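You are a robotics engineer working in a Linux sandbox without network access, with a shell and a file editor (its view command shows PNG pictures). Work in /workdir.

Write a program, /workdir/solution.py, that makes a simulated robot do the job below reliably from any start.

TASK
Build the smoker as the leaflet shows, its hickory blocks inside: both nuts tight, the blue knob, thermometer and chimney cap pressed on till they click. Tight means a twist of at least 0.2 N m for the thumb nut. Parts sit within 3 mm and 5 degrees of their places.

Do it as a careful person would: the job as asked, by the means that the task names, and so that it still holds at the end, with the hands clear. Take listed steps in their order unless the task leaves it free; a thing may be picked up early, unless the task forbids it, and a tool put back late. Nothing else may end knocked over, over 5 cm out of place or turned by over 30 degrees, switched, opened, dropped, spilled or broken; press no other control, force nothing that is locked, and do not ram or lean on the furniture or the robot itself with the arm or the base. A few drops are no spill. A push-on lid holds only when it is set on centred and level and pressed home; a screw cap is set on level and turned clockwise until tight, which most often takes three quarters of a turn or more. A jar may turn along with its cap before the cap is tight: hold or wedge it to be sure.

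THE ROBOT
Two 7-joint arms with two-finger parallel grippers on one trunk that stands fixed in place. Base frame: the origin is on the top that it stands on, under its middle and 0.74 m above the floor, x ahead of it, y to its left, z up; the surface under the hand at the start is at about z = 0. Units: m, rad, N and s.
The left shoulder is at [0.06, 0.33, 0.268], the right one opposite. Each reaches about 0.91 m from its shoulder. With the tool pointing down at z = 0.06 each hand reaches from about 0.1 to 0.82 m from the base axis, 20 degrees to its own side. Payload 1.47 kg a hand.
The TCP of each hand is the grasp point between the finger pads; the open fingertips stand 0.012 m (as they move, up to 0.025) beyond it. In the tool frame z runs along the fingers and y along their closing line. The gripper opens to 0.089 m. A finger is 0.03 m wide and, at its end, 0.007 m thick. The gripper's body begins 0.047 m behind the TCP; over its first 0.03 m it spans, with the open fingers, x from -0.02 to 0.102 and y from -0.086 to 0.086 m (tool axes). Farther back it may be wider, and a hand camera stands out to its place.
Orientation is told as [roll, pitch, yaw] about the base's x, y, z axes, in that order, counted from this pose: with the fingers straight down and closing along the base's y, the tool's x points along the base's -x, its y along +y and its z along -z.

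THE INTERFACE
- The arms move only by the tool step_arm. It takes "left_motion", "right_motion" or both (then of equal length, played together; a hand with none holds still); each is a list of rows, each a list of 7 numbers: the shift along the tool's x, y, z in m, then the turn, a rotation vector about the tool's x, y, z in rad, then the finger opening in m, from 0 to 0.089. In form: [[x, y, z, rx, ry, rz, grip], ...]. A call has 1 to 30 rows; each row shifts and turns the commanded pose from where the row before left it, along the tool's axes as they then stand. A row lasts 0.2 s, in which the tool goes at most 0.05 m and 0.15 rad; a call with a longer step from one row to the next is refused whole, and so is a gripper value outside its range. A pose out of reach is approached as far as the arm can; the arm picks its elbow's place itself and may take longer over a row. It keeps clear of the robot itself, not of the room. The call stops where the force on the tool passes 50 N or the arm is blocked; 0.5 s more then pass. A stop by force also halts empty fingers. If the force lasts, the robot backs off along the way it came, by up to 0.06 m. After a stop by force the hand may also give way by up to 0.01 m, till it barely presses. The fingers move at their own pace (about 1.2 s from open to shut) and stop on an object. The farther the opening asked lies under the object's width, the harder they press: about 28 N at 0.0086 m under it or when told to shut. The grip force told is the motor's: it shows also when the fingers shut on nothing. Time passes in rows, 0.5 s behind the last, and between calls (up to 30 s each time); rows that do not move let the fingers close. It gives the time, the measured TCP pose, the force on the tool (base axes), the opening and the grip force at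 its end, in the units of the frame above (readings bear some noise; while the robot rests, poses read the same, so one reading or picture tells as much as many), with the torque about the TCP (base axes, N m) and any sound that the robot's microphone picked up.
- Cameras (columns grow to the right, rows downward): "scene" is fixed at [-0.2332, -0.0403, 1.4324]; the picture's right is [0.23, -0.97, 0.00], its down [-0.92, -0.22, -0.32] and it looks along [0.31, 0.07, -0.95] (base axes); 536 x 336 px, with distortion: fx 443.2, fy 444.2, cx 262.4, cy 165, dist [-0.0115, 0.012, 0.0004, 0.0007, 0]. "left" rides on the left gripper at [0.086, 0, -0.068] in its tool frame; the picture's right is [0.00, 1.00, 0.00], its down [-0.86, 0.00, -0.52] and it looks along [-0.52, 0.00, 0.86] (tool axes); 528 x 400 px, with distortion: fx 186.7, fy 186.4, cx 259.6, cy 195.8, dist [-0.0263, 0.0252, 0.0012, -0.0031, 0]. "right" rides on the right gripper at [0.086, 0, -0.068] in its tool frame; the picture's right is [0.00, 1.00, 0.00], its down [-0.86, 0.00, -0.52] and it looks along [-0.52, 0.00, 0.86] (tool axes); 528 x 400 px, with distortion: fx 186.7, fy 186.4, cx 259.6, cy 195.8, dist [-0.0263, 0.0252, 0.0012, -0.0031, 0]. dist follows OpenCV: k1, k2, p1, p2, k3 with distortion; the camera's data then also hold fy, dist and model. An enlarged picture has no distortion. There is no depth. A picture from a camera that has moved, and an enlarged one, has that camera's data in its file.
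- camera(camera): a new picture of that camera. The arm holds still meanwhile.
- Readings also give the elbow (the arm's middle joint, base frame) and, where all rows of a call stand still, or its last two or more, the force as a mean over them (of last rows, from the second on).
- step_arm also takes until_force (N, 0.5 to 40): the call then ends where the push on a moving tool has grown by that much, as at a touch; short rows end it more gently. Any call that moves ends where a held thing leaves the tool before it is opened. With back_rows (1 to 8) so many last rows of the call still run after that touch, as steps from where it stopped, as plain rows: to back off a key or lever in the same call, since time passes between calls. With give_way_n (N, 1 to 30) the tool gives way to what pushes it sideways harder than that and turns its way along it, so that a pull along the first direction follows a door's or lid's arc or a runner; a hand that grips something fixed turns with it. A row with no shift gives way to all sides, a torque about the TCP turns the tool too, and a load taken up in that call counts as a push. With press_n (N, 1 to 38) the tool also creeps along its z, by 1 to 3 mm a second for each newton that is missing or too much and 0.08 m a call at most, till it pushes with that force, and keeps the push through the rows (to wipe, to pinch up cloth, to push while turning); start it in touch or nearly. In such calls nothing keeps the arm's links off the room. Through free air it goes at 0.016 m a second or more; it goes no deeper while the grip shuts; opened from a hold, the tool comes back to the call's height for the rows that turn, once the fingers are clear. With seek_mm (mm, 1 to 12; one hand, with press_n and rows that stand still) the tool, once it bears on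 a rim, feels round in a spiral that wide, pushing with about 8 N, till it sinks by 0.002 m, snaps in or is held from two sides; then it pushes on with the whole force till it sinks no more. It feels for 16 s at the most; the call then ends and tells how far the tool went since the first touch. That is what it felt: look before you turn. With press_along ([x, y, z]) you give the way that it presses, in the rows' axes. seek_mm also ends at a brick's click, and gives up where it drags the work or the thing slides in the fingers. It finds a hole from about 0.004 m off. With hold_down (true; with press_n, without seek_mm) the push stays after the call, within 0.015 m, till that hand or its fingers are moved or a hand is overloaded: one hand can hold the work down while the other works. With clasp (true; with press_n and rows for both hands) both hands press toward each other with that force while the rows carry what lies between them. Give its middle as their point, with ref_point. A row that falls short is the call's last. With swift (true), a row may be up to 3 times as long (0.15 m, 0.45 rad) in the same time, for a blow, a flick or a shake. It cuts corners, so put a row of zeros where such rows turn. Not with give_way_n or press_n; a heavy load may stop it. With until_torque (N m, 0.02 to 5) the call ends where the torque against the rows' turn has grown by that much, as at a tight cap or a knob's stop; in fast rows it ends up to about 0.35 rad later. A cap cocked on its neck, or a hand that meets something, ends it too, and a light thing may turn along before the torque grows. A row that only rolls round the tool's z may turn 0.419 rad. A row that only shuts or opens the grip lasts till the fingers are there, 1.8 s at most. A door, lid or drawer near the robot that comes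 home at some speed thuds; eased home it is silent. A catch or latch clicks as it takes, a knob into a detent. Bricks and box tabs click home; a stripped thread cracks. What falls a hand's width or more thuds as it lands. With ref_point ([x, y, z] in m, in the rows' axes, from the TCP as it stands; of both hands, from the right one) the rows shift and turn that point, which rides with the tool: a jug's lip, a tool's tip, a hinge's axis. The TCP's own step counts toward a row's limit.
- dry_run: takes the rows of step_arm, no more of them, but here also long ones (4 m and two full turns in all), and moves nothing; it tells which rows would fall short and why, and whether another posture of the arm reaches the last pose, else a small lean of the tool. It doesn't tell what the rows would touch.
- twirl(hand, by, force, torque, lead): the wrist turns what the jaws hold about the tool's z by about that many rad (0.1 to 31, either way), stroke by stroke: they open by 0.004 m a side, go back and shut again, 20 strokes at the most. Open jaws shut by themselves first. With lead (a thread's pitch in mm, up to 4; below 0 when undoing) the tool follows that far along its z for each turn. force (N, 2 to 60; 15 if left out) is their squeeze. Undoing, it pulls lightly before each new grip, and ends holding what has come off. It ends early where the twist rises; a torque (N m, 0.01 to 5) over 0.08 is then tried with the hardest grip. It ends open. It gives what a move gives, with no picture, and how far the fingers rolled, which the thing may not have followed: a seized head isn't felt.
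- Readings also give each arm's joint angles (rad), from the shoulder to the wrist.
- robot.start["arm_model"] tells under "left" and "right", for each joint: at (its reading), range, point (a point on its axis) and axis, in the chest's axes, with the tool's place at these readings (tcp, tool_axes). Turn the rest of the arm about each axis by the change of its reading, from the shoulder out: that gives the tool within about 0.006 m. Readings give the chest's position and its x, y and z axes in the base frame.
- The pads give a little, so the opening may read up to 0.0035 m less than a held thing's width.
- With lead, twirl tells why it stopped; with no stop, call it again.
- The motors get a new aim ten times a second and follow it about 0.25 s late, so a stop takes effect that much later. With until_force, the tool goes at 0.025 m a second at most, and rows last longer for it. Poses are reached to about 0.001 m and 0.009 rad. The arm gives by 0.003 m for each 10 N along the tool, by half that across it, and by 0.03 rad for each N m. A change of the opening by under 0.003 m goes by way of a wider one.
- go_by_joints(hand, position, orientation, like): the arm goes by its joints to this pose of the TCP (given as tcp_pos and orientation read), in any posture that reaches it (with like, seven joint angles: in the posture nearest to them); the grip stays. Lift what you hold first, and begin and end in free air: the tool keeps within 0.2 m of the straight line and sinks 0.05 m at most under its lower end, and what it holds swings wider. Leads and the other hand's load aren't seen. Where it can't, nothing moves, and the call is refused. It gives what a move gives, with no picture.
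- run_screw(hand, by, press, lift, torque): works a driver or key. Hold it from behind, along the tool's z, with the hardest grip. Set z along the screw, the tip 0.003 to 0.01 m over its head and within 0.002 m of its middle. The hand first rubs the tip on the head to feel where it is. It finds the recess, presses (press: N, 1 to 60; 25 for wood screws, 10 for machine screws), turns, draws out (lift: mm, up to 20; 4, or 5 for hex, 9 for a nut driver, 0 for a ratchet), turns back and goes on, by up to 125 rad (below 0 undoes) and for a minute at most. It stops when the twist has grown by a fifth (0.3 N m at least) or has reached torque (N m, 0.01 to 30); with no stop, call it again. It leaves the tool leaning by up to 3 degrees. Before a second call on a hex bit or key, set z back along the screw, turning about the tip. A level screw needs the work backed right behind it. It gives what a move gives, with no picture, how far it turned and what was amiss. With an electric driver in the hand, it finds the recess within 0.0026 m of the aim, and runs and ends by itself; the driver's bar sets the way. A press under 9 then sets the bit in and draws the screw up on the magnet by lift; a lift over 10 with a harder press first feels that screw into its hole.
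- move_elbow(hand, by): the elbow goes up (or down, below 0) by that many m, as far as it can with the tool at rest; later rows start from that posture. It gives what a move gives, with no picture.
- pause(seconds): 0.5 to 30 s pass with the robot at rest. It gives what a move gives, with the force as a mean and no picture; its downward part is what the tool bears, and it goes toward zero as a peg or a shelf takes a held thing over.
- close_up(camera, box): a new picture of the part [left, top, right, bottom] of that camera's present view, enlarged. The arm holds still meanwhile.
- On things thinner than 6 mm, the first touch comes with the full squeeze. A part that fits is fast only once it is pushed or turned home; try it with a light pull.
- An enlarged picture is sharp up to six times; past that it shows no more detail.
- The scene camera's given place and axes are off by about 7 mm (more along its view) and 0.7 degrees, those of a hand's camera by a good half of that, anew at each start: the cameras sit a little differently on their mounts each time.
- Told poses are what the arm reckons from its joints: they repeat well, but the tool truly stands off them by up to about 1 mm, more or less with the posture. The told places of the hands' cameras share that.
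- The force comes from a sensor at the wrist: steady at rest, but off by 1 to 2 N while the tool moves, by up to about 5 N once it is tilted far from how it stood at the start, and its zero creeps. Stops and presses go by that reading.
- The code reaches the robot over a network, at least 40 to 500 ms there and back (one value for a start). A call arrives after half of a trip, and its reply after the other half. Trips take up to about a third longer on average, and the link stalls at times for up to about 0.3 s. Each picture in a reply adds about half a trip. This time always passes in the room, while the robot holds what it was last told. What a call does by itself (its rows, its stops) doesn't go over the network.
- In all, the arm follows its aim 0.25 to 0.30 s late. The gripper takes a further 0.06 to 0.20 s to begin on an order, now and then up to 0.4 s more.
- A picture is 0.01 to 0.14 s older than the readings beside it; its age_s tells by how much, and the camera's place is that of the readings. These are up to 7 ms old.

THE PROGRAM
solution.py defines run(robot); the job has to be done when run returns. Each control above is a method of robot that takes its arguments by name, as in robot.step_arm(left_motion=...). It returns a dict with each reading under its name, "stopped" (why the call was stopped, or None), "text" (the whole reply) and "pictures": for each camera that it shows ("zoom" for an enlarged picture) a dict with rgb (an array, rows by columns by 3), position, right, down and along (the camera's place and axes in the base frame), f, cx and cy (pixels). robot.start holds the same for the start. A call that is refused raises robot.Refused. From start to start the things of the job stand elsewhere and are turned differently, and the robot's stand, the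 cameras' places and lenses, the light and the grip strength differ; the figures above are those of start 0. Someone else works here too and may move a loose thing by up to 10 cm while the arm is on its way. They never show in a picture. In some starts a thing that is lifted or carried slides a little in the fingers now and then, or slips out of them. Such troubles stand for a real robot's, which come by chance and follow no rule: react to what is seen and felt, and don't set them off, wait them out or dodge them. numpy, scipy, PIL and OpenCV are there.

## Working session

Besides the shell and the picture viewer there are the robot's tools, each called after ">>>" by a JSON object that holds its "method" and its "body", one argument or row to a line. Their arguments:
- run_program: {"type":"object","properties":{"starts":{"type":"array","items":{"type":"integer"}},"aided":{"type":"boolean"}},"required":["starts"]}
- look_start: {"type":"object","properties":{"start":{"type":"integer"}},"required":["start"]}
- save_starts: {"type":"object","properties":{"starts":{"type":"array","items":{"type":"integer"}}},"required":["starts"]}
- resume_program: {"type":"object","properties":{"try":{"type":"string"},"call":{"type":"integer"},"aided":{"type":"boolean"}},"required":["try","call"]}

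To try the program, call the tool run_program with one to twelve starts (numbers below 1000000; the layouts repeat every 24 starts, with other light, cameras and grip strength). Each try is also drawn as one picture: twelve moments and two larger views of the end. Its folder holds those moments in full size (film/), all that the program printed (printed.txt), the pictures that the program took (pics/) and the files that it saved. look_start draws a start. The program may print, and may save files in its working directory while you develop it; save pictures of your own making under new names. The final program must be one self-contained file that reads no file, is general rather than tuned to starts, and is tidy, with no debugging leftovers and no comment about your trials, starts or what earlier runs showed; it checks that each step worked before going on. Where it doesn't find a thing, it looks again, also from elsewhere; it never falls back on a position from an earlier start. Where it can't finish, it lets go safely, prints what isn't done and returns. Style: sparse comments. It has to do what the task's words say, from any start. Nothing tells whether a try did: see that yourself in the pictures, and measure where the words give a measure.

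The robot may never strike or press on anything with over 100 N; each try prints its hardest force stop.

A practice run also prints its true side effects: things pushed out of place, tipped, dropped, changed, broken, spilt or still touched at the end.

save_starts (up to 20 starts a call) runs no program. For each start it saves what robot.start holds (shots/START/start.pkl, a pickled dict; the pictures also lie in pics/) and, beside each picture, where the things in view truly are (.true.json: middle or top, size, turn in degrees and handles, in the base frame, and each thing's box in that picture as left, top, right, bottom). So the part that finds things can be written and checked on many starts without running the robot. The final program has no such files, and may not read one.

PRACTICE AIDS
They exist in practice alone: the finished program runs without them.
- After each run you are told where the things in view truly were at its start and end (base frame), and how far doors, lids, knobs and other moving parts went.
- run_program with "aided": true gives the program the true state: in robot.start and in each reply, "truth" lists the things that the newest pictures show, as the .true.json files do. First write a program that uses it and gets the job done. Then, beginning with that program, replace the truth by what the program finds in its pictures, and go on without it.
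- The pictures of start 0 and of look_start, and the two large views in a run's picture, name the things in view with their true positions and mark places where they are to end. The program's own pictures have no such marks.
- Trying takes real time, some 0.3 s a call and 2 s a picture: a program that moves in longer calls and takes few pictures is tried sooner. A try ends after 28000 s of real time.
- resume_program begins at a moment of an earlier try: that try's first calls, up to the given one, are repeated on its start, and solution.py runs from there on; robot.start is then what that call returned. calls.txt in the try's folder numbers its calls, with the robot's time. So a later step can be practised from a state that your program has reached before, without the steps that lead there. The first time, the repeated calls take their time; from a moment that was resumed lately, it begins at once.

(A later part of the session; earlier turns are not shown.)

```bash
cd /workdir && cat src/d_view.py src/e_find.py
```

```text
# ---------------------------------------------------------------- fitting shapes to pictures

class View:
    """A picture without distortion, its camera's pose, and the things (shape, pose) that hide parts of it."""

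    def __init__(self, picture, T, blinds=(), wood=None):
        self.f = np.array([picture["f"], picture.get("fy", picture["f"])])
        self.centre = np.array([picture["cx"], picture["cy"]]) - PIXEL_SHIFT
        self.T, self.blinds, self.wood = T, list(blinds), wood
        self.rgb = np.ascontiguousarray(picture["rgb"], np.uint8)
        self.size = np.array(self.rgb.shape[1::-1])
        if picture.get("dist") is not None:
            K = np.array([[self.f[0], 0, self.centre[0]], [0, self.f[1], self.centre[1]], [0, 0, 1]])
            maps = cv2.initUndistortRectifyMap(K, np.array(picture["dist"], float), None, K,
                                               tuple(self.size.tolist()), cv2.CV_32FC1)
            self.rgb = cv2.remap(self.rgb, *maps, cv2.INTER_CUBIC, borderMode=cv2.BORDER_REPLICATE)
        # Brightness, redness and yellowness, on a log scale so that exposure drops out of differences.
        mix = np.float32([[0.33, 0.34, 0.33], [1.2, -1.2, 0], [0.5, 0.5, -1]])
        self.tone = cv2.GaussianBlur(np.log(self.rgb + np.float32(25)) @ mix.T, (0, 0), 0.6)

    def project(self, points):
        q = apply(inv(self.T), points)
        depth = np.maximum(q[..., 2], 1e-3)
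        return q[..., :2] / depth[..., None] * self.f + self.centre, depth

    def shows(self, points, others=()):
        uv, _ = self.project(points)
        seen = ((uv > 2) & (uv < self.size - 3)).all(1)
        for shape, T in [*self.blinds, *others]:
            back = inv(T)
            seen[seen] = ~shape.hides(apply(back, points[seen]), apply(back, self.T[:3, 3]))
        return seen

    def tones(self, uv):
        return cv2.remap(self.tone, uv.astype(np.float32), None, cv2.INTER_LINEAR, borderMode=cv2.BORDER_REPLICATE)


class Traces:
    """For each visible edge point of a shape, the picture's edges that cross its normal nearby."""

    def __init__(self, view, shape, T, reach, others=()):
        points, tangents = shape.edges_from(apply(inv(T), view.T[:3, 3]))
        uv, depth = view.project(apply(T, points))
        along = (view.project(apply(T, points + tangents * 1e-4))[0] - uv) / 1e-4
        scale = view.f[0] / depth
        keep = view.shows(apply(T, points), others) & (norm(along) > 0.25 * scale)
        self.view, self.points, self.scale = view, points[keep], scale[keep]
        if not keep.any():
            return
        uv, along = uv[keep], along[keep] / norm(along[keep])[:, None]
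        self.normals = along[:, ::-1] * [1, -1]
        zoom = np.median(self.scale)
        steps = np.arange(-int(reach * zoom) - 5, int(reach * zoom) + 6)
        lines = uv[:, None] + steps[:, None] * self.normals[:, None]
        spread = np.clip(0.3 * MM * zoom, 0.6, 1.5)
        profile = sum(view.tones(lines + k * spread * along[:, None]) for k in range(-2, 3)) / 5
        blur = np.clip(0.15 * MM * zoom, 0.6, 1.4)
        slope = norm(ndimage.gaussian_filter1d(profile, blur, axis=1, order=1)) * np.hypot(blur, 0.8)
        left, mid, right = slope[:, :-2], slope[:, 1:-1], slope[:, 2:]
        peaks = np.where((mid > left) & (mid >= right), mid, 0)
        places = steps[1:-1] + np.clip((right - left) / np.maximum(2 * (2 * mid - left - right), 1e-6), -0.5, 0.5)
        best = np.argsort(-peaks, axis=1)[:, :10]
        strength = np.take_along_axis(peaks, best, 1)
        self.weights = strength ** 3 / (strength ** 3 + 0.016 ** 3) * (0.7 + 0.3 * strength / (strength + 0.06))
        self.places = np.take_along_axis(places, best, 1) + (uv * self.normals).sum(1)[:, None]

    def expected(self, T):
        return (self.view.project(apply(T, self.points))[0] * self.normals).sum(1)

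    def slopes(self, T):
        here = self.expected(T)
        return np.stack([(self.expected(T @ twist(step)) - here) / 1e-5 for step in np.eye(6) * 1e-5], 1)

    def matches(self, T, blur):
        """Each point's distance to its likely edge (px), that edge's support, and the tolerance used (px)."""
        sigma = np.maximum(blur * self.scale, 0.7)
        off = self.places - self.expected(T)[:, None]
        near = self.weights * np.exp(-0.5 * (off / sigma[:, None]) ** 2)
        return (near * off).sum(1) / (near.sum(1) + 1e-9), near.max(1), sigma

    def scores(self, T, moves, blur):
        """The support for each of many small moves of the shape."""
        shifts = np.rint(2 * self.slopes(T) @ moves.T).astype(int)
        span = abs(shifts).max()
        off = (self.places - self.expected(T)[:, None])[:, :, None] - np.arange(-span, span + 1) / 2
        sigma = np.maximum(blur * self.scale, 0.7)[:, None, None]
        table = (self.weights[:, :, None] * np.exp(-0.5 * (off / sigma) ** 2)).max(1)
        return np.take_along_axis(table, shifts + span, 1).sum(0)


def trace(views, shape, T, reach, others=()):
    found = (Traces(view, shape, T, reach, others) for view in views)
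    return [t for t in found if len(t.points)]


def slide(shape, T, views, reach, turn, others=(), axes=np.eye(3)):
    """The best pose among shifts (up to reach) along the first two axes and turns about the third."""
    radius = norm(shape.points @ axes[:2].T).max()
    step = max(reach / 8, 0.3 * MM)
    shifts = np.arange(-8, 9) * reach / 8
    turns = np.linspace(-turn, turn, 2 * min(int(np.ceil(turn * radius / step)), 7) + 1)
    grid = np.stack(np.meshgrid(shifts, shifts, turns), -1).reshape(-1, 3)
    moves = np.c_[grid[:, :2] @ axes[:2], grid[:, 2:] * axes[2]]
    traces = trace(views, shape, T, 1.2 * reach + turn * radius, others)
    if not traces:
        return T
    return T @ twist(moves[np.argmax(sum(t.scores(T, moves, 0.7 * step) for t in traces))])


def settle(shape, T, views, freedom, others=(), blurs=(0.6, 0.3, 0.15)):
    """Draws a nearly right pose onto the edges; freedom is the spread allowed for each of its six parts."""
    start, freedom = T, np.maximum(freedom, 1e-7)
    for blur in np.array(blurs) * MM:
        traces = trace(views, shape, T, 4 * blur, others)
        for _ in range(6):
            H, g = np.diag(freedom ** -2), -untwist(inv(start) @ T) * freedom ** -2
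            for t in traces:
                off, near, sigma = t.matches(T, blur)
                J, weight = t.slopes(T), near / (near + 0.15) / sigma ** 2
                H, g = H + J.T @ (J * weight[:, None]), g + J.T @ (weight * off)
            T = T @ twist(np.linalg.solve(H, g))
    return T


def support(shape, T, views, others=(), blur=0.35 * MM):
    """How well the pictures bear out the shape's edges at this pose, from 0 to 1."""
    near = [t.matches(T, blur)[1] for t in trace(views, shape, T, 3 * blur, others)]
    return sum(n.sum() for n in near) / max(sum(len(n) for n in near), 12)



def calibrate(shape, T, views):
    """Corrects views of one part on the table, taken all round by one camera; gives the correction and the pose."""
    told, error = [view.T for view in views], np.zeros(9)

    def corrected(error):
        for view, pose_told in zip(views, told):
            view.T = pose_told @ twist(error[:6])
        return T @ pose(*error[6:8], 0, error[8])

    for reach in (16 * MM, 5 * MM, 2 * MM):
        guess, sightings = corrected(error), []
        for view in views:
            seen = slide(shape, guess, [view], reach, 2.5 * reach)
            seen = settle(shape, seen, [view], reach * np.array([1, 1, 0.5, 1, 1, 2]), blurs=(1.5, 0.7, 0.3, 0.15))
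            points = shape.edges_from(apply(inv(seen), view.T[:3, 3]))[0]
            points = points[view.shows(apply(seen, points))][::8]
            sightings.append((view, points, view.project(apply(seen, points))[0]))

        def misfit(error):
            guess = corrected(error)
            off = [(view.project(apply(guess, points))[0] - uv).ravel() for view, points, uv in sightings]
            return np.concatenate([*off, error / 0.01])

        error = least_squares(misfit, error, loss="soft_l1", x_scale=0.01).x
    return twist(error[:6]), corrected(error)


# ---------------------------------------------------------------- searching the table

LYING = np.array([3 * MM, 3 * MM, 0, 0, 0, 0.1])
STACKED = np.array([3 * MM, 3 * MM, MM, 0, 0, 0.1])


class Chart:
    """A grid of 1 mm cells over a part of the table (rows along x), onto which pictures are laid."""

    def __init__(self, views, low, high):
        self.views, self.low = views, np.array(low)
        self.size = (np.ceil((np.array(high) - low) / MM / 6) * 6).astype(int)
        self.maps = {}

    def laid(self, view, z):
        """The view's tones on the plane at this height, the cells they cover, and how much each counts."""
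        coarse = self.low + (np.moveaxis(np.indices(self.size // 6), 0, -1) * 6 + 2.5) * MM
        points = np.dstack([coarse, np.full(coarse.shape[:2], z)]).reshape(-1, 3)
        weight = view.shows(points) * ((view.T[2, 3] - z) / norm(points - view.T[:3, 3])) ** 4
        weight = cv2.erode(weight.reshape(coarse.shape[:2]).astype(np.float32), np.ones((3, 3)))
        column, row, wide, tall = 6 * np.array(cv2.boundingRect(np.uint8(weight > 0)))
        if not wide:
            return None
        K = np.array([[view.f[0], 0, view.centre[0]], [0, view.f[1], view.centre[1]], [0, 0, 1]])
        plane = np.array([[0, MM, self.low[0] + row * MM], [MM, 0, self.low[1] + column * MM], [0, 0, z], [0, 0, 1]])
        soft = cv2.GaussianBlur(view.tone, (0, 0), max(0.01, 0.4 * (view.f[0] * MM / abs(view.T[2, 3] - z) - 1)))
        tones = cv2.warpPerspective(soft, K @ inv(view.T)[:3] @ plane, (int(wide), int(tall)),
                                    flags=cv2.INTER_LINEAR | cv2.WARP_INVERSE_MAP, borderMode=cv2.BORDER_REPLICATE)
        cells = np.s_[row:row + tall, column:column + wide]
        return tones, cells, cv2.resize(weight, None, fx=6, fy=6)[cells]

    def edges(self, z):
        """Edge strength and (doubled) direction at this height, as complex numbers."""
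        if z not in self.maps:
            total, count = np.zeros(self.size, np.complex64), np.full(self.size, 0.02, np.float32)
            for tones, cells, weight in filter(None, (self.laid(view, z) for view in self.views)):
                gx, gy = (cv2.Scharr(tones, -1, *order, scale=1 / 32) for order in ((0, 1), (1, 0)))
                ones = np.ones((1, 3), np.float32)
                double = cv2.transform(gx * gx - gy * gy, ones) + 2j * cv2.transform(gx * gy, ones)
                total[cells] += weight * double / (abs(double) + 0.025 ** 2)
                count[cells] += weight
            self.maps[z] = total / count
        return self.maps[z]

    def candidates(self, kind, number):
        """The poses at which the kind's outline fits best."""
        cell = 3 if kind.radius > 0.09 else 2 if kind.radius > 0.04 else 1
        edges = self.edges(kind.level)
        edges = edges.reshape(len(edges) // cell, cell, -1, cell).mean((1, 3))
        size = [fft.next_fast_len(n + int(kind.radius / MM / cell)) for n in edges.shape]
        spectrum = ndimage.fourier_gaussian(fft.fft2(edges, size), 0.5)
        shape = kind.shape
        level = (abs(shape.points[:, 2] - kind.level) < 1.5 * MM) & (shape.tangents[:, 2] == 0)
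        steps = int(PI * kind.radius / MM / cell / 1.5) if kind.period else 1
        best, turns = np.full(edges.shape, -1, np.float32), np.zeros(edges.shape)
        for yaw in np.arange(steps) * PI / steps:
            spots = np.rint(-apply(pose(yaw=yaw), shape.points[level])[:, :2] / MM / cell).astype(int)
            along = apply(pose(yaw=yaw), shape.tangents[level])
            stencil = np.zeros(size, np.complex64)
            np.add.at(stencil, tuple(spots.T), -(along[:, 0] - 1j * along[:, 1]) ** 2 / level.sum())
            score = fft.ifft2(fft.fft2(stencil) * spectrum).real[:len(edges), :edges.shape[1]]
            turns[score > best] = yaw
            best = np.maximum(best, score)
        peaks = np.argwhere(best == ndimage.maximum_filter(best, 9))
        peaks = peaks[np.argsort(-best[tuple(peaks.T)])[:number]]
        return [(best[tuple(peak)], pose(*(self.low + ((peak + 0.5) * cell - 0.5) * MM), 0, turns[tuple(peak)]))
                for peak in peaks]

    def sightings(self, kind):
        """Things of this kind that may be there, each with a score."""
        found = []
        for score, T in self.candidates(kind, 40 if kind in (BLOCK, BAR) else 10):
            views = [view for view in self.views if view.shows(apply(T, kind.face)).mean() > 0.6]
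            views = sorted(views, key=lambda view: apart(view.T, T))[:4]
            if views and (doubt := off_colour(kind, T, views)) < 0.6:
                T = settle(kind.shape, right_way_round(kind, T, views), views, LYING, blurs=(1.2, 0.6))
                found.append((score + support(kind.shape, T, views) - doubt, Thing(kind, T)))
        return found


class Thing:
    def __init__(self, kind, T):
        self.kind, self.shape, self.T = kind, kind.shape, T

    def covers(self, other):
        points = apply(inv(self.T) @ other.T, 0.85 * other.shape.points)
        return (self.shape.heights(points[:, :2]) > 0).any()


def right_way_round(kind, T, views):
    if kind.period < 2 * PI:
        return T
    return max((T, T @ pose(yaw=PI)), key=lambda turned: support(kind.shape, turned, views, blur=MM))


def wood_tone(views):
    tones = np.vstack([view.tone[::8, ::8].reshape(-1, 3) for view in views])
    wood = np.median(tones[tones[:, 2] >= np.median(tones[:, 2])], 0)
    for _ in range(5):
        wood = np.median(tones[np.argsort(norm((tones - wood)[:, 1:]))[:len(tones) // 3]], 0)
    return wood


def off_colour(kind, T, views):
    """How unlike this kind of part on the bare table the colours at that place are."""
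    turn, radius = np.arange(48) * 2.4, kind.radius + np.linspace(8, 30, 48) * MM
    around = np.c_[radius * np.cos(turn), radius * np.sin(turn), 0 * turn]
    colours = []
    for view in views:
        spots = [points[view.shows(points, [(kind.shape, T)])] for points in (apply(T, kind.face), apply(T, around))]
        if len(spots[0]) > 1 and len(spots[1]) > 4:
            face, ground = (view.tones(view.project(points)[0][None])[0] - view.wood for points in spots)
            ground = np.median(ground[np.argsort(norm(ground[:, 1:]))[:len(ground) // 2]], 0)
            colours.append(np.r_[np.median(face, 0) - ground - kind.colour, ground[1:]])
    hue = 0.08 + 0.2 * norm(kind.colour[1:])
    return 0.1 * norm(np.median(colours, 0) / [0.25, hue, hue, 0.12, 0.12]) ** 2 if colours else np.inf
```

```bash
cd /workdir && cat src/f_arm.py src/g_table.py
```

```text
# ---------------------------------------------------------------- the arms

MOUNT = twist([0.0865, 0, -0.068, -0.4255, -0.4255, 1.5285])
PILLAR = Shape().barrel(128, 0, 12).barrel(96, 0, 320).solid(70, 60, 0, 45, x=-75)
MAST = (Shape().barrel(120, 0, 1500), pose(x=-0.075))


def tip_depth(width):
    return np.sqrt(0.055 ** 2 - (width / 2 - 0.008) ** 2) - 0.0294


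@lru_cache(maxsize=None)
def gripper(width_mm):
    """The gripper's shape in the tool frame, and points on it."""
    s, tip, half = Shape(), tip_depth(width_mm * MM) / MM, width_mm / 2
    for side in (-1, 1):
        for across, thick, start, end in ((31, 7.5, 0, 40), (16, 14, 8, 40), (30, 20, 40, 55), (30, 36, 50, 65),
                                          (30, 53, 60, 85)):
            s.solid(across, thick, tip - end, tip - start, y=side * (half + thick / 2))
    s.solid(50, 104, -100, -47, x=5).solid(76, 104, -190, -100).solid(25, 34, -122, -82, x=-45)
    camera = Shape().solid(38, 32, -100, -62, x=91).solid(35, 32, -125, -90, x=55)
    return s, np.vstack([s.skin(), camera.skin()])


class Chain:
    """An arm's kinematics."""

    def __init__(self, model, chest):
        self.rest, self.limits = np.array(model["at"]), np.array(model["range"]).T
        self.points = apply(chest, model["point"])
        axes = np.array(model["axis"]) @ chest[:3, :3].T
        self.axes = axes / norm(axes)[:, None]
        self.tool = chest @ twist([*model["tcp"], *Rotation.from_matrix(np.transpose(model["tool_axes"])).as_rotvec()])
        self.shoulder = self.points[0]

    def forward(self, q):
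        """The tool's pose, and the points and axes of the joints."""
        T, points, axes = np.eye(4), [], []
        for point, axis, angle in zip(self.points, self.axes, q - self.rest):
            points.append(apply(T, point))
            axes.append(T[:3, :3] @ axis)
            turn = twist([0, 0, 0, *(axis * angle)])
            turn[:3, 3] = point - turn[:3, :3] @ point
            T = T @ turn
        return T @ self.tool, np.array(points), np.array(axes)

    def solve(self, T):
        """The posture that reaches this pose with the elbow straight up, or None."""
        wrist = apply(T, [0, 0, -0.25]) - self.shoulder
        bearing, sense = np.arctan2(wrist[1], wrist[0]), self.axes[0, 2]
        if norm(wrist) > 0.74:
            return None
        q = np.array([sense * bearing, 0, 0, 2, 0, 1.2, wrap(sense * (bearing - yaw_of(T)))])
        for _ in range(25):
            now, points, axes = self.forward(q)
            error = np.r_[T[:3, 3] - now[:3, 3], cv2.Rodrigues(T[:3, :3] @ now[:3, :3].T)[0].ravel()]
            if norm(error) < 2e-4:
                q[6] = wrap(q[6])
                return q if self.room(q) > 0.03 else None
            J = np.delete(np.c_[np.cross(axes, now[:3, 3] - points), axes].T, 2, 1)
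            step = np.linalg.solve(J.T @ J + 1e-5 * np.eye(6), J.T @ error)
            q += np.insert(step, 2, 0) / max(1, 2 * abs(step).max())
        return None

    def eased(self, T):
        """The pose moved to where the hand has room to turn: at half reach, and not far round to the side."""
        bearing = np.arctan2(*(T[:2, 3] - self.shoulder[:2])[::-1])
        easy = np.clip(bearing, -1.0, 1.0)
        return pose(*self.shoulder[:2], 0, easy) @ pose(0.36, yaw=-bearing) @ pose(*-T[:2, 3]) @ T

    def room(self, q):
        """How far (rad) the posture is from the joints' limits and from the stretched arm."""
        return min((q - self.limits[0]).min(), (self.limits[1] - q).min(), (q[3] - 0.55) / 2)

    def bones(self, q):
        """Points along the arm, from near the elbow to the fingers and the camera."""
        T, points, _ = self.forward(q)
        stops = [(points[1] + points[3]) / 2, points[3], points[5], points[6], T[:3, 3], apply(T, MOUNT[:3, 3])]
        return np.vstack([np.linspace(a, b, 5) for a, b in zip(stops, stops[1:])])

    def underside(self, q):
        """Points under and ahead of the forearm and the wrist."""
        bones = self.bones(q)[7:15]
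        return np.vstack([bones + [0, 0, -0.06], bones + [0.05, 0, -0.035]])


class Arm:
    def __init__(self, robot, side):
        self.robot, self.side, self.outward = robot, side, 1 if side == "left" else -1
        chest = pose(*robot.start["chest position"])
        chest[:3, :3] = np.transpose(robot.start["chest axes"])
        self.chain = Chain(robot.start["arm_model"][side], chest)
        self.lens = robot.start["pictures"][side]
        self.read(robot.start)
        self.aim, self.opening = self.T, WIDEST
        self.shift, self.correction, self.mount, self.wood = np.eye(4), np.eye(4), MOUNT, None
        self.sittings = []
        self.calibrated = False
        self.load = self.hold = None

    def read(self, reply):
        self.T = pose(*reply[self.side + "_tcp_pos"])
        self.T[:3, :3] = Rotation.from_euler("xyz", reply[self.side + "_orientation"]).as_matrix() @ DOWN[:3, :3]
        self.q = np.array(reply[self.side + "_joint angles"])
        self.width = reply[self.side + "_grip_width"]
        self.force = np.array(reply[self.side + "_contact_force"])
        self.stopped, self.text = reply["stopped"], reply["text"]

    def rows(self, moves, **options):
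        rows = [[*map(float, move), float(self.opening)] for move in moves]
        self.read(self.robot.step_arm(**{self.side + "_motion": rows}, **options))

    def glide(self, T, pace=0.025, **options):
        """Goes straight to a pose; tells whether it got there."""
        whole = untwist(inv(self.aim) @ T)
        n = min(int(max(norm(whole[:3]) / pace, norm(whole[3:]) / 0.1)) + 1, 30)
        self.rows([np.r_[whole[:3] @ twist(whole * k / n)[:3, :3], whole[3:]] / n for k in range(n)], **options)
        if self.stopped:
            gone = apply(inv(self.aim), self.T[:3, 3]) @ whole[:3] / (whole[:3] @ whole[:3] + 1e-12)
            T = self.aim @ twist(whole * gone) if "until_force" in options else self.T
        self.aim = T
        return not self.stopped

    def hop(self, T):
        posture = self.chain.solve(T)
        if posture is None:
            raise Trouble("a pose is out of reach")
        angles = Rotation.from_matrix((T @ DOWN)[:3, :3]).as_euler("xyz")
        self.read(self.robot.go_by_joints(hand=self.side, position=T[:3, 3].tolist(), orientation=angles.tolist(),
                                          like=posture.tolist()))
        self.aim = self.T if self.stopped else T
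        return not self.stopped

    def fingers(self, opening):
        self.opening = opening
        self.rows(np.zeros((2, 6)))

    def correct_camera(self, correction):
        """Takes on a correction of the camera's pose, and ties that pose to the tool's readings."""
        levers = np.vstack([np.c_[-np.eye(2), tool[:2, :3]] for tool, _ in self.sittings])
        offsets = np.concatenate([(camera - tool @ MOUNT)[:2, 3] for tool, camera in self.sittings])
        self.shift = pose(*np.linalg.lstsq(levers[:, :4], offsets, rcond=None)[0][:2])
        told = np.mean([untwist(inv(tool) @ self.shift @ camera) for tool, camera in self.sittings], 0)
        self.correction, self.mount, self.calibrated = correction, twist(told) @ correction, True

    def view(self, box, blinds):
        picture = self.robot.close_up(camera=self.side, box=[int(edge) for edge in box])["pictures"]["zoom"]
        axes = Rotation.from_matrix(np.c_[picture["right"], picture["down"], picture["along"]])
        T = self.shift @ twist([*picture["position"], *axes.as_rotvec()]) @ self.correction
        if self.calibrated:
            self.T = T @ inv(self.mount)
        else:
            self.sittings.append((self.T, T))
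        return View(picture, T, [(gripper(round(self.width / MM))[0], self.T), *blinds], self.wood)

    def view_of(self, points, blinds, margin=8 * MM):
        """An enlarged picture of these points."""
        lens, size = self.lens, np.array(self.lens["rgb"].shape[1::-1])
        seen = apply(inv(self.T @ self.mount), points)
        depth = np.maximum(seen[:, 2:], 0.02)
        uv, rim = seen[:, :2] / depth * lens["f"] + [lens["cx"], lens["cy"]], margin * lens["f"] / depth
        low, high = np.clip((uv - rim).min(0), 0, size), np.clip((uv + rim).max(0), 0, size)
        half = size / 2 * max(((high - low) / size).max(), 0.17)
        middle = np.clip((low + high) / 2, half, size - half)
        return self.view([*(middle - half), *(middle + half)], blinds)


# ---------------------------------------------------------------- what stands where

class Table:
    """The parts, the robot's own pillars, and hills that stand in for everything that is not bare table."""

    LOW, HIGH, CELL = np.array([-0.12, -0.96]), np.array([0.78, 0.96]), 6 * MM

    def __init__(self, arms):
        self.fixtures = [MAST] + [(PILLAR, pose(*arm.chain.shoulder[:2])) for arm in arms]
        self.loose, self.smoker = [], []
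        self.spots = self.LOW + (np.moveaxis(np.indices(np.rint((self.HIGH - self.LOW) / self.CELL).astype(int)), 0, -1)
                                 + 0.5) * self.CELL
        self.hills = np.where(self.spots[..., 0] > 0.62, 0.3, 0.1)
        self.elbow_room = np.zeros(self.hills.shape)

    def solids(self, but=None):
        return [(thing.shape, thing.T) for thing in self.loose + self.smoker if thing is not but]

    def missing(self):
        known = [thing.kind for thing in self.loose + self.smoker]
        return [kind for kind in KIT if known.count(kind) < kind.count]

    def enter(self, sightings):
        """Takes in the surest sightings of missing parts."""
        for score, new in sorted(sightings, key=lambda sighting: -sighting[0]):
            taken = any(old.covers(new) or new.covers(old) for old in self.loose + self.smoker)
            if score > 0.8 and new.kind in self.missing() and not taken:
                (self.smoker if new.kind is FIREBOX else self.loose).append(new)

    def map_out(self, views):
        points = np.c_[self.spots.reshape(-1, 2), np.zeros(self.hills.size)]
        bare = np.zeros(len(points), bool)
        for view in views:
            tones = view.tones(view.project(points)[0].reshape(*self.hills.shape, 2)).reshape(-1, 3)
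            bare |= view.shows(points) & (norm((tones - view.wood)[:, 1:]) < 0.1)
        for shape, T in self.solids() + self.fixtures:
            bare |= shape.gaps(apply(inv(T), points)) < 12 * MM
        patches, _ = ndimage.label(ndimage.median_filter(bare.reshape(self.hills.shape), 5))
        bare = patches == np.argmax(np.bincount(patches.ravel())[1:]) + 1
        depth = ndimage.distance_transform_edt(~bare) * self.CELL
        self.hills = np.where(bare, 0, np.minimum(0.05 + 2 * depth, 0.3))
        self.elbow_room = ndimage.distance_transform_edt(bare) * self.CELL

    def over_hills(self, points):
        cells = np.clip(((points[:, :2] - self.LOW) / self.CELL).astype(int), 0, np.array(self.hills.shape) - 1)
        hills = self.hills[tuple(cells.T)]
        return np.where(hills > 0, points[:, 2] - hills, 1)

    def gaps(self, points, but=None, enough=0.05):
        """Each point's distance from the parts, and from the margin that the robot keeps around itself."""
        gaps = np.full(len(points), enough)
        for solids, margin in ((self.solids(but), 0), (self.fixtures, 0.015)):
            for shape, T in solids:
                near = norm(points[:, :2] - T[:2, 3]) < shape.reach() + enough + margin
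                near &= points[:, 2] < T[2, 3] + shape.top() + enough + margin
                if near.any():
                    gaps[near] = np.minimum(gaps[near], shape.gaps(apply(inv(T), points[near])) - margin)
        return gaps

    def free_spots(self, thing):
        spots = self.spots[::5, ::5][self.elbow_room[::5, ::5] > thing.kind.radius + 0.02]
        room = thing.kind.radius + 0.025
        return spots[self.gaps(np.c_[spots, np.zeros(len(spots))], thing, room) >= room]


class Carry:
    """Who takes a part how, from which of its like poses to which."""

    def __init__(self, arm, grip, lean):
        self.arm, self.grip, self.lean, self.tool = arm, grip, lean, grip.tool(lean)
        self.cost = grip.cost + abs(lean) * 3 + lean ** 2 * 12
        self.source = self.target = None

    def strain(self, table, thing, T):
        """How awkward it is to have the hand on the part at this pose."""
        tool, chain = T @ self.tool, self.arm.chain
        q = chain.solve(tool)
        if q is None or chain.solve(backed(raised(tool, 0.03), 0.07)) is None:
            return np.inf
        points = apply(tool, gripper(round(self.grip.open / MM))[1])
        other_shoulder = chain.shoulder[:2] * [1, -1]
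        room = min(norm(points[points[:, 2] > 0.11, :2] - other_shoulder).min(initial=1) - 0.125,
                   norm(chain.bones(q)[:15, :2] - other_shoulder).min() - 0.175)
        if room < 0:
            return np.inf
        gap = table.gaps(points, thing, 12 * MM).min() / MM
        into_hills = -table.over_hills(np.vstack([points, chain.underside(q)])).min()
        return ((12 - gap) ** 2 / 30 + 8 * max(1.5 - gap, 0) + np.clip(into_hills / 0.01, 0, 20)
                + 8 * max(0.25 - chain.room(q), 0) + 30 * max(0.07 - room, 0) + 0.1 * abs(q[6]))

    def easiest(self, table, thing, T, turns=None):
        return min(((self.strain(table, thing, T @ turn), T @ turn) for turn in turns or thing.kind.turns),
                   key=lambda option: option[0])


def plan(table, arms, thing, seat, upright):
    """The easiest carry to the seat, or else to a free spot from which the seat can be reached; and which it is."""
    picks, places, best = [], [], (np.inf, None)
    for lean in np.radians([0, 10, -10, 20, -20, 30, -30, 40, -40, 50, -50]):
        for carry in (Carry(arm, grip, lean) for arm in arms for grip in thing.kind.grips):
            if carry.cost > best[0]:
                continue
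            pick, carry.source = carry.easiest(table, thing, thing.T)
            place, carry.target = (np.inf, None) if upright and lean else carry.easiest(table, thing, seat)
            picks.append((carry.cost + pick, carry))
            places.append((carry.cost + place, carry))
            best = min(best, (carry.cost + pick + place, carry), key=lambda option: option[0])
    (pick, first), (place, second) = (min(options, key=lambda option: option[0]) for options in (picks, places))
    if pick + place + 4 < best[0]:
        turns = [pose(yaw=yaw) for yaw in np.arange(12) * PI / 6]
        spots = sorted(table.free_spots(thing), key=lambda spot: 0.3 * norm(spot - thing.T[:2, 3]) + sum(
            abs(norm(spot - carry.arm.chain.shoulder[:2]) - 0.4) for carry in (first, second)))
        for spot in spots[:12]:
            down, T = first.easiest(table, thing, pose(*spot), turns)
            if down + second.easiest(table, thing, T)[0] < 3:
                first.target = T
                return first, False
    if best[0] > 60:
        raise Trouble(f"no hand can get at the {thing.kind.name}")
    return best[1], True
```

```bash
cd /workdir && dev/lg 017_start2 6 19 260
```

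```text
 STEP 6
 PLAN body [0.49, -0.196] right lean 0 w 0.003 direct 0.022 0.037
 fit031_measure_body [ 0.16 -0.02 -0. 0. 0. -0.57] sup 0.708 col 0.184
 gripped 2.9 [-0.6 0.8 0. ] [-0.1 0. -0.3 -0. -2. -2.4]
 fit032_grasp_body [ 0.3 -0.3 0. -0. 0. 4. ] sup 0.659 col 0.418
 free [-0.1 0.5 0.6 5.2 1.7 -2. ]
 lifted 3.3 [ 0. 0.6 -3. ]
 fit033_load_body [-0. -0.7 -0. 0. -0. -2.3] sup 0.462 col 1.115
 free [-0. 0.9 -0.4 15.5 0.5 2. ]
 fit034_smoker_firebox [-0.66 0.31 0.66 0. -0. 1.26] sup 0.613 col 0.342
 whole 0.626
 touch [-0.3 0.6 0.3 0.8 -1.1 -2.1] [-0.2 -0.1 -2. ] [': F']
 fit035_measure_body [ 0. -0.4 -0.1 0.8 2.8 -1.3] sup 0.802 col 0.022
 placed [-0.3 0.2 0.2 1.6 1.7 -3.5]
 STEP 7
 PLAN drip pan [0.513, 0.024] right lean 0 w 0.004 direct 0.099 0.048
 fit036_measure_drip_pan [ 0.15 0.26 0. -0. -0. 1.6 ] sup 0.747 col 0.054
 gripped 4.0 [-0.4 0.5 0.6] [ 0.2 0.1 -0.1 2. -2. 3.2]
 fit037_grasp_drip_pan [-0.1 0.3 0. 0. 0. -4.9] sup 0.646 col 0.171
 free [ 0.2 0.3 1.3 19.2 -16.9 1.5]
 lifted 4.0 [-0.2 0.4 -1.4]
 fit038_load_drip_pan [-0.7 0.5 0. -0. 0. -8.5] sup 0.604 col 0.429
 free [-0.4 0.8 1.8 24.3 -5.7 12.7]
 fit039_smoker_body [ 0.05 0.03 -0.32 -0. 0. 0.08] sup 0.858 col 0.148
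 whole 0.844
 touch [-0.3 0.7 0.9 4.7 2. -2. ] [ 0.2 -0.4 0.1] [': F']
 fit040_measure_drip_pan [ 0.7 0.5 0.1 3. -11.4 -3. ] sup 0.841 col 0.09
 placed [ 0.4 1.2 1. 7.7 -9.4 -4.9]
 STEP 8
 PLAN grate [0.489, 0.355] left lean 0 w 0.004 direct 0.001 0.063
 fit041_measure_grate [0. 0.4 0. 0. 0. 2.8] sup 0.558 col 0.011
 gripped 4.0 [-0.1 0.2 0. ] [-0.02 0.03 -0.03 -2. -0. 0.56]
 fit042_grasp_grate [-0.7 -1.1 0. 0. -0. -2.8] sup 0.733 col 0.053
 free [ -0.1 0.1 0.2 7.2 -13.9 -0.7]
 lifted 4.0 [-0.4 0.1 -0.7]
 fit043_load_grate [-0. 0.4 0. -0. 0. -2.2] sup 0.694 col 0.124
 free [ 0.2 -0.3 1.2 5.4 -8. -3.1]
 fit044_smoker_body [ 1.16 0.07 -0.06 -0. 0. 1.21] sup 0.804 col 0.098
 whole 0.659
 touch [ 0.6 0.8 1.6 -2.2 -0.1 -3.2] [-0.2 0. -0.6] [': F']
 fit045_measure_grate [-0. 0.6 -1. 1.5 -2.6 0.5] sup 0.795 col 0.07
 placed [ 0.6 1.4 0.6 -0.7 -2.6 -2.7]
 STEP 9
 PLAN grate [0.446, 0.463] left lean 0 w 0.004 direct 0.042 0.093
 fit046_measure_grate [-0.36 0.48 -0. 0. 0. -1.41] sup 0.585 col 0.008
 gripped 4.0 [-0.2 0.1 0.9] [ 0.2 -0.2 -0. -2. -0. 3.2]
 fit047_grasp_grate [-0.6 -1.2 0. 0. -0. -2.4] sup 0.741 col 0.03
 free [-0. 0.1 0.3 13.1 -7.2 -0.2]
 lifted 4.0 [ 0.2 -0.2 -0.8]
 fit048_load_grate [ 0.2 -0.2 0. 0. -0. -4. ] sup 0.709 col 0.1
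 free [-0.2 -0.1 0.8 8.3 -8.7 1.1]
 fit049_smoker_body [-0.29 0.18 0.44 -0. -0. 0.14] sup 0.728 col 1.249
 whole 0.514
 touch [ 0.5 0.8 0.5 2.8 -3.3 -2.4] [-0.4 0.1 1.5] [': F']
 fit050_measure_grate [-0.1 -0.7 0.1 9.1 1.2 0.6] sup 0.795 col 0.096
 placed [ 0.3 0.1 0.5 11.8 -2.2 -1.8]
 STEP 10
 PLAN lid [0.248, 0.412] left lean -10 w 0.078 direct 0.839 0.059
 fit051_measure_lid [ 1.15 0.94 0. -0. 0. -0.69] sup 0.681 col 0.001
 gripped 78.1 [-0.9 0.2 2.4] [-0.6 0.2 -0.2 -0.2 -3.5 -0.9]
 fit052_grasp_lid [ 1.32 0.01 0. -0. -0. -0.26] sup 0.586 col 0.017
 free [-0.3 0.2 0.9 -3.7 3.2 -0.3]
 lifted 78.1 [-0.3 -0.4 -2.2]
 fit053_load_lid [ 0.16 0.01 0. -0. -0. 1.07] sup 0.531 col 0.009
 free [-0.3 0.2 1.1 -4.7 4.3 -0.6]
 fit054_smoker_body [ 0. -0.1 -0.3 -0. 0. -2.7] sup 0.773 col 0.088
 whole 0.571
 touch [-0. -0.3 3.7 -1.4 -1.4 0.2] [ 0.1 -0.2 -2.3] [': F']
 fit055_measure_lid [-0.2 0.2 -0.2 1.6 6.6 0.8] sup 0.762 col 0.008
 placed [-0.2 -0.1 3.5 0.2 5.2 1. ]
 STEP 11
 PLAN spacer [0.374, 0.228] left lean -10 w 0.018 direct 0.937 2.024
 fit056_measure_spacer [-0.3 0.8 0. -0. 0. 83.6] sup 0.842 col 0.221
 gripped 18.0 [ 0. -0.4 0.5] [ 0.1 0.6 -0.1 2.4 -1.5 2.5]
 fit057_grasp_spacer [ 0.34 1.31 0. -0. -0. 0. ] sup 0.879 col 1.333
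 free [ -0.7 -0.1 0.6 -12.6 -3.5 0. ]
 lifted 18.0 [-0.1 -0.3 0.5]
 fit058_load_spacer [-0.05 0.13 0. -0. 0. -0. ] sup 0.855 col 0.071
 free [-0.9 -0.1 0.7 -6.4 -1.7 -0. ]
 fit059_smoker_lid [ 0.31 -0.61 -0.15 0. 0. -0.15] sup 0.746 col 0.026
 whole 0.713
 touch [-0.1 0.16 -0.3 0.65 -1.05 0.18] [-0.3 -0.5 -0.1] [': F']
 fit060_measure_spacer [-0.74 -0.42 0.69 -1.96 1.93 0.26] sup 0.907 col 6.098
 placed [-0.85 -0.26 0.39 -1.31 0.88 0.44]
 STEP 12
 PLAN spacer [0.26, -0.039] left lean -10 w 0.018 direct 0.044 2.016
 fit061_measure_spacer [-0.07 0.34 0. -0. 0. -0.03] sup 0.772 col 0.625
 TROUBLE the spacer is not where it was
 search spacer 1.56 | rest | missing []
 PLAN spacer [0.259, -0.039] left lean -10 w 0.018 direct 0.045 2.016
 fit062_measure_spacer [-0.13 0.42 0. -0. -0. -0.38] sup 0.79 col 0.55
 gripped 17.6 [ 0. -0.2 1. ] [ 0.36 0.35 -0.06 -0.02 0.53 -0.11]
 fit063_grasp_spacer [ 0.11 1.14 0. -0. 0. 0. ] sup 0.876 col 3.426
 free [-0.6 -0.1 0.4 -6. -1.5 0. ]
 lifted 17.6 [-0.1 -0.4 -0.1]
 fit064_load_spacer [-0.08 0.48 0. -0. -0. -0. ] sup 0.867 col 0.011
 free [-0.4 -0. 0.4 -1. -2. -0. ]
 fit065_smoker_lid [ 0.8 0.7 0.7 0. 0. -4.2] sup 0.606 col 0.009
 whole 0.477
 touch [-0.1 -0.3 31.9 -0.2 1.3 -1.1] [ 0.2 -0.6 0.2] [': F']
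 fit066_measure_spacer [ 3.5 -0.9 -1.1 1.9 -10.4 3.9] sup 0.254 col 4.357
 placed [ 3.4 -1.1 30.7 1.7 -9.1 2.8]
 STEP 13
 PLAN bar [0.138, 0.046] left lean 0 w 0.022 direct 0.043 0.084
 fit067_measure_bar [-0.19 0.48 0. -0. -0. -0.69] sup 0.769 col 0.039
 gripped 22.0 [-0.1 -0.4 0.6] [-0.34 0.12 -0.18 -0. 0. 0.76]
 fit068_grasp_bar [-0.18 1.07 0. -0. -0. 0.58] sup 0.753 col 0.156
 free [ 0. -0.1 0.2 -5. -7.1 -0.1]
 lifted 22.0 [ 0.1 -0.4 0.3]
 fit069_load_bar [-0.3 -0.04 0. 0. -0. 0.53] sup 0.776 col 0.089
 free [-0.3 0.1 0.6 3.1 -1.2 1.3]
 fit070_smoker_lid [-0.3 -0.2 -0.3 -0. -0. 4.1] sup 0.814 col 0.033
 whole 0.761
 touch [-0.41 -0.25 1.16 1.68 -0.32 -1.28] [-0.3 -0.6 0.9] [': F']
 fit071_measure_bar [ 0.1 -0.4 0.3 1.4 10. -2.9] sup 0.882 col 0.051
 placed [-0.4 -0.6 1.4 3.1 9.7 -4.2]
 STEP 14
 PLAN nut [0.453, 0.149] right lean 0 w 0.026 direct 0.035 0.837
 fit072_measure_nut [ -0.4 0.1 -0. 0. 0. -57. ] sup 0.803 col 0.008
 gripped 26.4 [0.1 0.4 0.3] [-0.05 0.34 0.36 0. -2. 1.74]
 fit073_grasp_nut [-0.25 0.44 -0. -0. 0. -0. ] sup 0.831 col 0.674
 free [ 0.1 0.1 -0.2 6.6 4.7 -0. ]
 lifted 26.4 [0.1 0.6 0. ]
 fit074_load_nut [-0.07 0.47 -0. -0. 0. 0. ] sup 0.826 col 5.962
 free [ 0.2 -0. -0.3 -2.1 8.9 -0. ]
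 fit075_smoker_lid [-0.71 0.95 -0.42 0. -0. -1.29] sup 0.668 col 0.008
 whole 0.526
 touch [ 0.4 0. 14. -1.8 2.4 -1.9] [0. 0.7 0.4] [': F']
 twirl [ -0.8 -0.9 10.6 -5. 0.6 3132.1] [0.2 0.6 0.4] ['fingers rolled: 18.85', 'strokes: 7']
 twirl [ 0.5 -0.7 7.4 2.7 -16.7 3124. ] [ 0.5 0.9 -0.3] ['fingers rolled: 15.708', 'strokes: 6']
 twirl [ -1.4 -1.6 5.8 5.5 5.5 126.1] [0.7 0.6 0.1] ['fingers rolled: 6.981', 'strokes: 5', 'stopped: the twist at the wrist rose to the torque asked for']
 fit076_measure_nut [ -1.6 0.1 -0.9 -13.1 -1. 216.3] sup 0.562 col 4.417
 placed [ -3.1 -1.7 4.9 -7. 3.1 342.4]
 STEP 15
 PLAN nut [0.009, 0.221] left lean -20 w 0.026 RELAY 1.76 0.024
 route room -0.626 6.966 3
 fit077_measure_nut [-0.9 0.8 -0. 0. 0. 28. ] sup 0.823 col 0.01
 gripped 26.0 [-0.2 -0.1 0.7] [-0.28 0.28 -0.15 0.42 -1.93 1.16]
 fit078_grasp_nut [-0.81 1.16 -0. -0. 0. 0. ] sup 0.843 col 0.053
 free [ 0.9 -0.1 -0.5 -2.2 -0.3 0. ]
 lifted 26.0 [-0.3 -0.2 0.2]
 route room -1.213 23.855 3
 fit079_load_nut [ 2.4 -0. 0. 0. -0. -0. ] sup 0.743 col 0.118
 free [ 0.1 -0.3 0.2 -15.1 -23.2 -0. ]
 touch [-0.4 -0.2 -0.9 -3. 3.3 0.1] [-0.5 0. 1.4] [': F']
 fit080_measure_nut [-0.6 -0.2 0.8 -6.3 6.3 5.4] sup 0.8 col 0.043
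 placed [-1. -0.5 -0.1 -9.3 9.6 5.6]
 PLAN nut [0.213, -0.028] left lean 0 w 0.026 direct 0.79 0.868
 fit081_measure_nut [ 0.65 -0.36 0. -0. -0. -0.25] sup 0.784 col 0.075
 gripped 26.8 [-0.3 -0.2 0.3] [ 0.4 0.3 -0.3 -3.5 -1.7 -0.1]
 fit082_grasp_nut [-0.35 1. 0. -0. -0. -0. ] sup 0.816 col 0.105
 free [ 0.1 -0.3 0.1 -19.2 -7.6 -0. ]
 lifted 26.8 [-0.6 -0.2 0.3]
 fit083_load_nut [-0.26 -0.03 -0. -0. -0. 0. ] sup 0.839 col 0.062
 free [ 0.5 -0.1 -0.4 -7.5 -9.3 -0. ]
 fit084_smoker_lid [ 0.5 -1.4 0.5 -0. 0. 12.1] sup 0.641 col 0.019
 whole 0.484
 touch [ 0. 0.3 7.6 4.2 -0.9 -2.6] [-1.2 0.2 1.2] [': F']
 twirl [ 1.7 0.2 4.5 -8.9 -7. -2095.6] [-0.3 -0.2 0.2] ['fingers rolled: 17.802', 'strokes: 7']
 twirl [ 1.5 -0.4 0.8 -4.7 -4.6 -2109.6] [-0.4 -0.4 0.4] ['fingers rolled: 15.708', 'strokes: 6']
 twirl [ 0.7 0.6 -0. -7.7 2.1 21.4] [-0.4 -0.3 0.4] ['fingers rolled: 4.73', 'strokes: 4', 'stopped: the twist at the wrist rose to the torque asked for']
 fit085_measure_nut [-0.2 -0.3 -0.4 -4.5 8.1 2.8] sup 0.799 col 4.574
 placed [ 0.5 0.3 -0.4 -12.3 10.1 24.1]
 STEP 16
 PLAN thermometer [0.429, -0.08] left lean 0 w 0.038 direct 0.007 0.758
 fit086_measure_thermometer [ -0.4 0.7 0. -0. 0. -54.9] sup 0.653 col 0.003
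 gripped 38.1 [-0.3 -0.1 0.7] [ 0.1 -0. 0.3 0. -3. 1.9]
 fit087_grasp_thermometer [ 0.25 0.71 0. -0. 0. -0. ] sup 0.759 col 0.068
 free [ 0.2 0. -0.1 -31.2 8. -0. ]
 lifted 38.1 [-0.4 -0.1 -0.1]
 fit088_load_thermometer [ 0.15 0.41 0. -0. -0. -0. ] sup 0.768 col 0.087
 free [ 0.3 0.3 0.1 -3.5 -12.8 0. ]
 fit089_smoker_lid [-0. -0.3 -0.5 0. 0. 2.7] sup 0.695 col 0.028
 whole 0.618
 touch [ 0.7 -0.3 4.7 -2.7 -4.1 -4.6] [-0.5 0. -2. ] [': F']
 press 10 [-1.4 -0.6 1.8 -2.7 0.9 -4.6] [-3. 1. 7.3] []
 press 18 [-1.9 -0.6 -1.5 -4.7 5.9 4.4] [-2.7 3.1 12.2] ['heard: snap']
 fit090_measure_thermometer [ 1.5 -0. 0.4 -16.1 -6.2 -52.9] sup 0.803 col 0.041
 placed [ -0.4 -0.6 -1.1 -20.9 -0.5 -48.4]
 STEP 17
 PLAN pipe [0.43, 0.209] left lean 0 w 0.029 direct 0.009 0.002
 fit091_measure_pipe [ -0.8 0.6 -0. -0. -0. -32.1] sup 0.8 col 0.015
 gripped 27.9 [-0.5 -0.3 0.3] [-0.25 0.23 -0.09 2. 0. 1.5 ]
 fit092_grasp_pipe [-0.02 0.97 -0. -0. -0. -0. ] sup 0.782 col 0.047
 free [ 0.4 -0.1 -0.2 -3.8 -3.8 -0. ]
 lifted 27.9 [-0.6 -0.5 -0.1]
 fit093_load_pipe [ 0.19 -0.12 -0. -0. -0. -0. ] sup 0.778 col 5.105
 free [ 0.5 -0.2 -0.2 -5.1 -6.7 -0. ]
 fit094_smoker_lid [ 0.4 1.1 0.5 -0. 0. -7.9] sup 0.606 col 0.02
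 whole 0.405
 touch [-0.5 -0.1 0.2 3.5 1.6 -0.8] [-0.1 -0.8 1.2] [': F']
 fit095_measure_pipe [ 0.4 0.1 -0.1 -6.1 -3.6 -58.9] sup 0.875 col 4.97
 placed [ -0.1 0. 0.2 -2.7 -1.9 -59.8]
 STEP 18
 PLAN cap [0.37, 0.283] left lean 0 w 0.042 direct 0.012 0.004
 fit096_measure_cap [ -1.1 0.5 -0. -0. -0. -58.5] sup 0.839 col 0.012
 gripped 41.6 [-0.4 -0.4 0.8] [ 0.1 0.3 0.2 -2. -2. -2.5]
 fit097_grasp_cap [ 0.01 1.01 0. -0. -0. -0. ] sup 0.803 col 0.154
 free [ 0.2 -0.2 -0.1 -10.8 -4.4 0. ]
 lifted 41.6 [-0.3 -0.4 0.2]
 fit098_load_cap [-0.02 -0.09 -0. -0. -0. -0. ] sup 0.783 col 1.267
 free [ 0.5 -0.2 -0.4 -12.1 -5.8 0. ]
 fit099_smoker_pipe [-4. 1.1 -1.3 -0. 0. 55.8] sup 0.284 col 0.113
 whole 0.309
 touch [-0. -0.1 8.3 -3. -3.2 -1.2] [-0.3 -0.3 1. ] [': F']
 seek [-3.5 3.3 1.5 10. 10.8 -6.2] [-1. -0.1 1.3] ['the left tool went since the first touch: [-0.0006, -0.0036, -0.0067]', 'heard: snap', ': it sank and bears again, or is held from two sides; the commanded pose is now the measured one']
 fit100_measure_cap [ 2. -0.4 -0.4 -8.1 -9.5 48.9] sup 0.834 col 2.691
 placed [-1.5 2.9 1.1 2.1 1.1 42.7]
```

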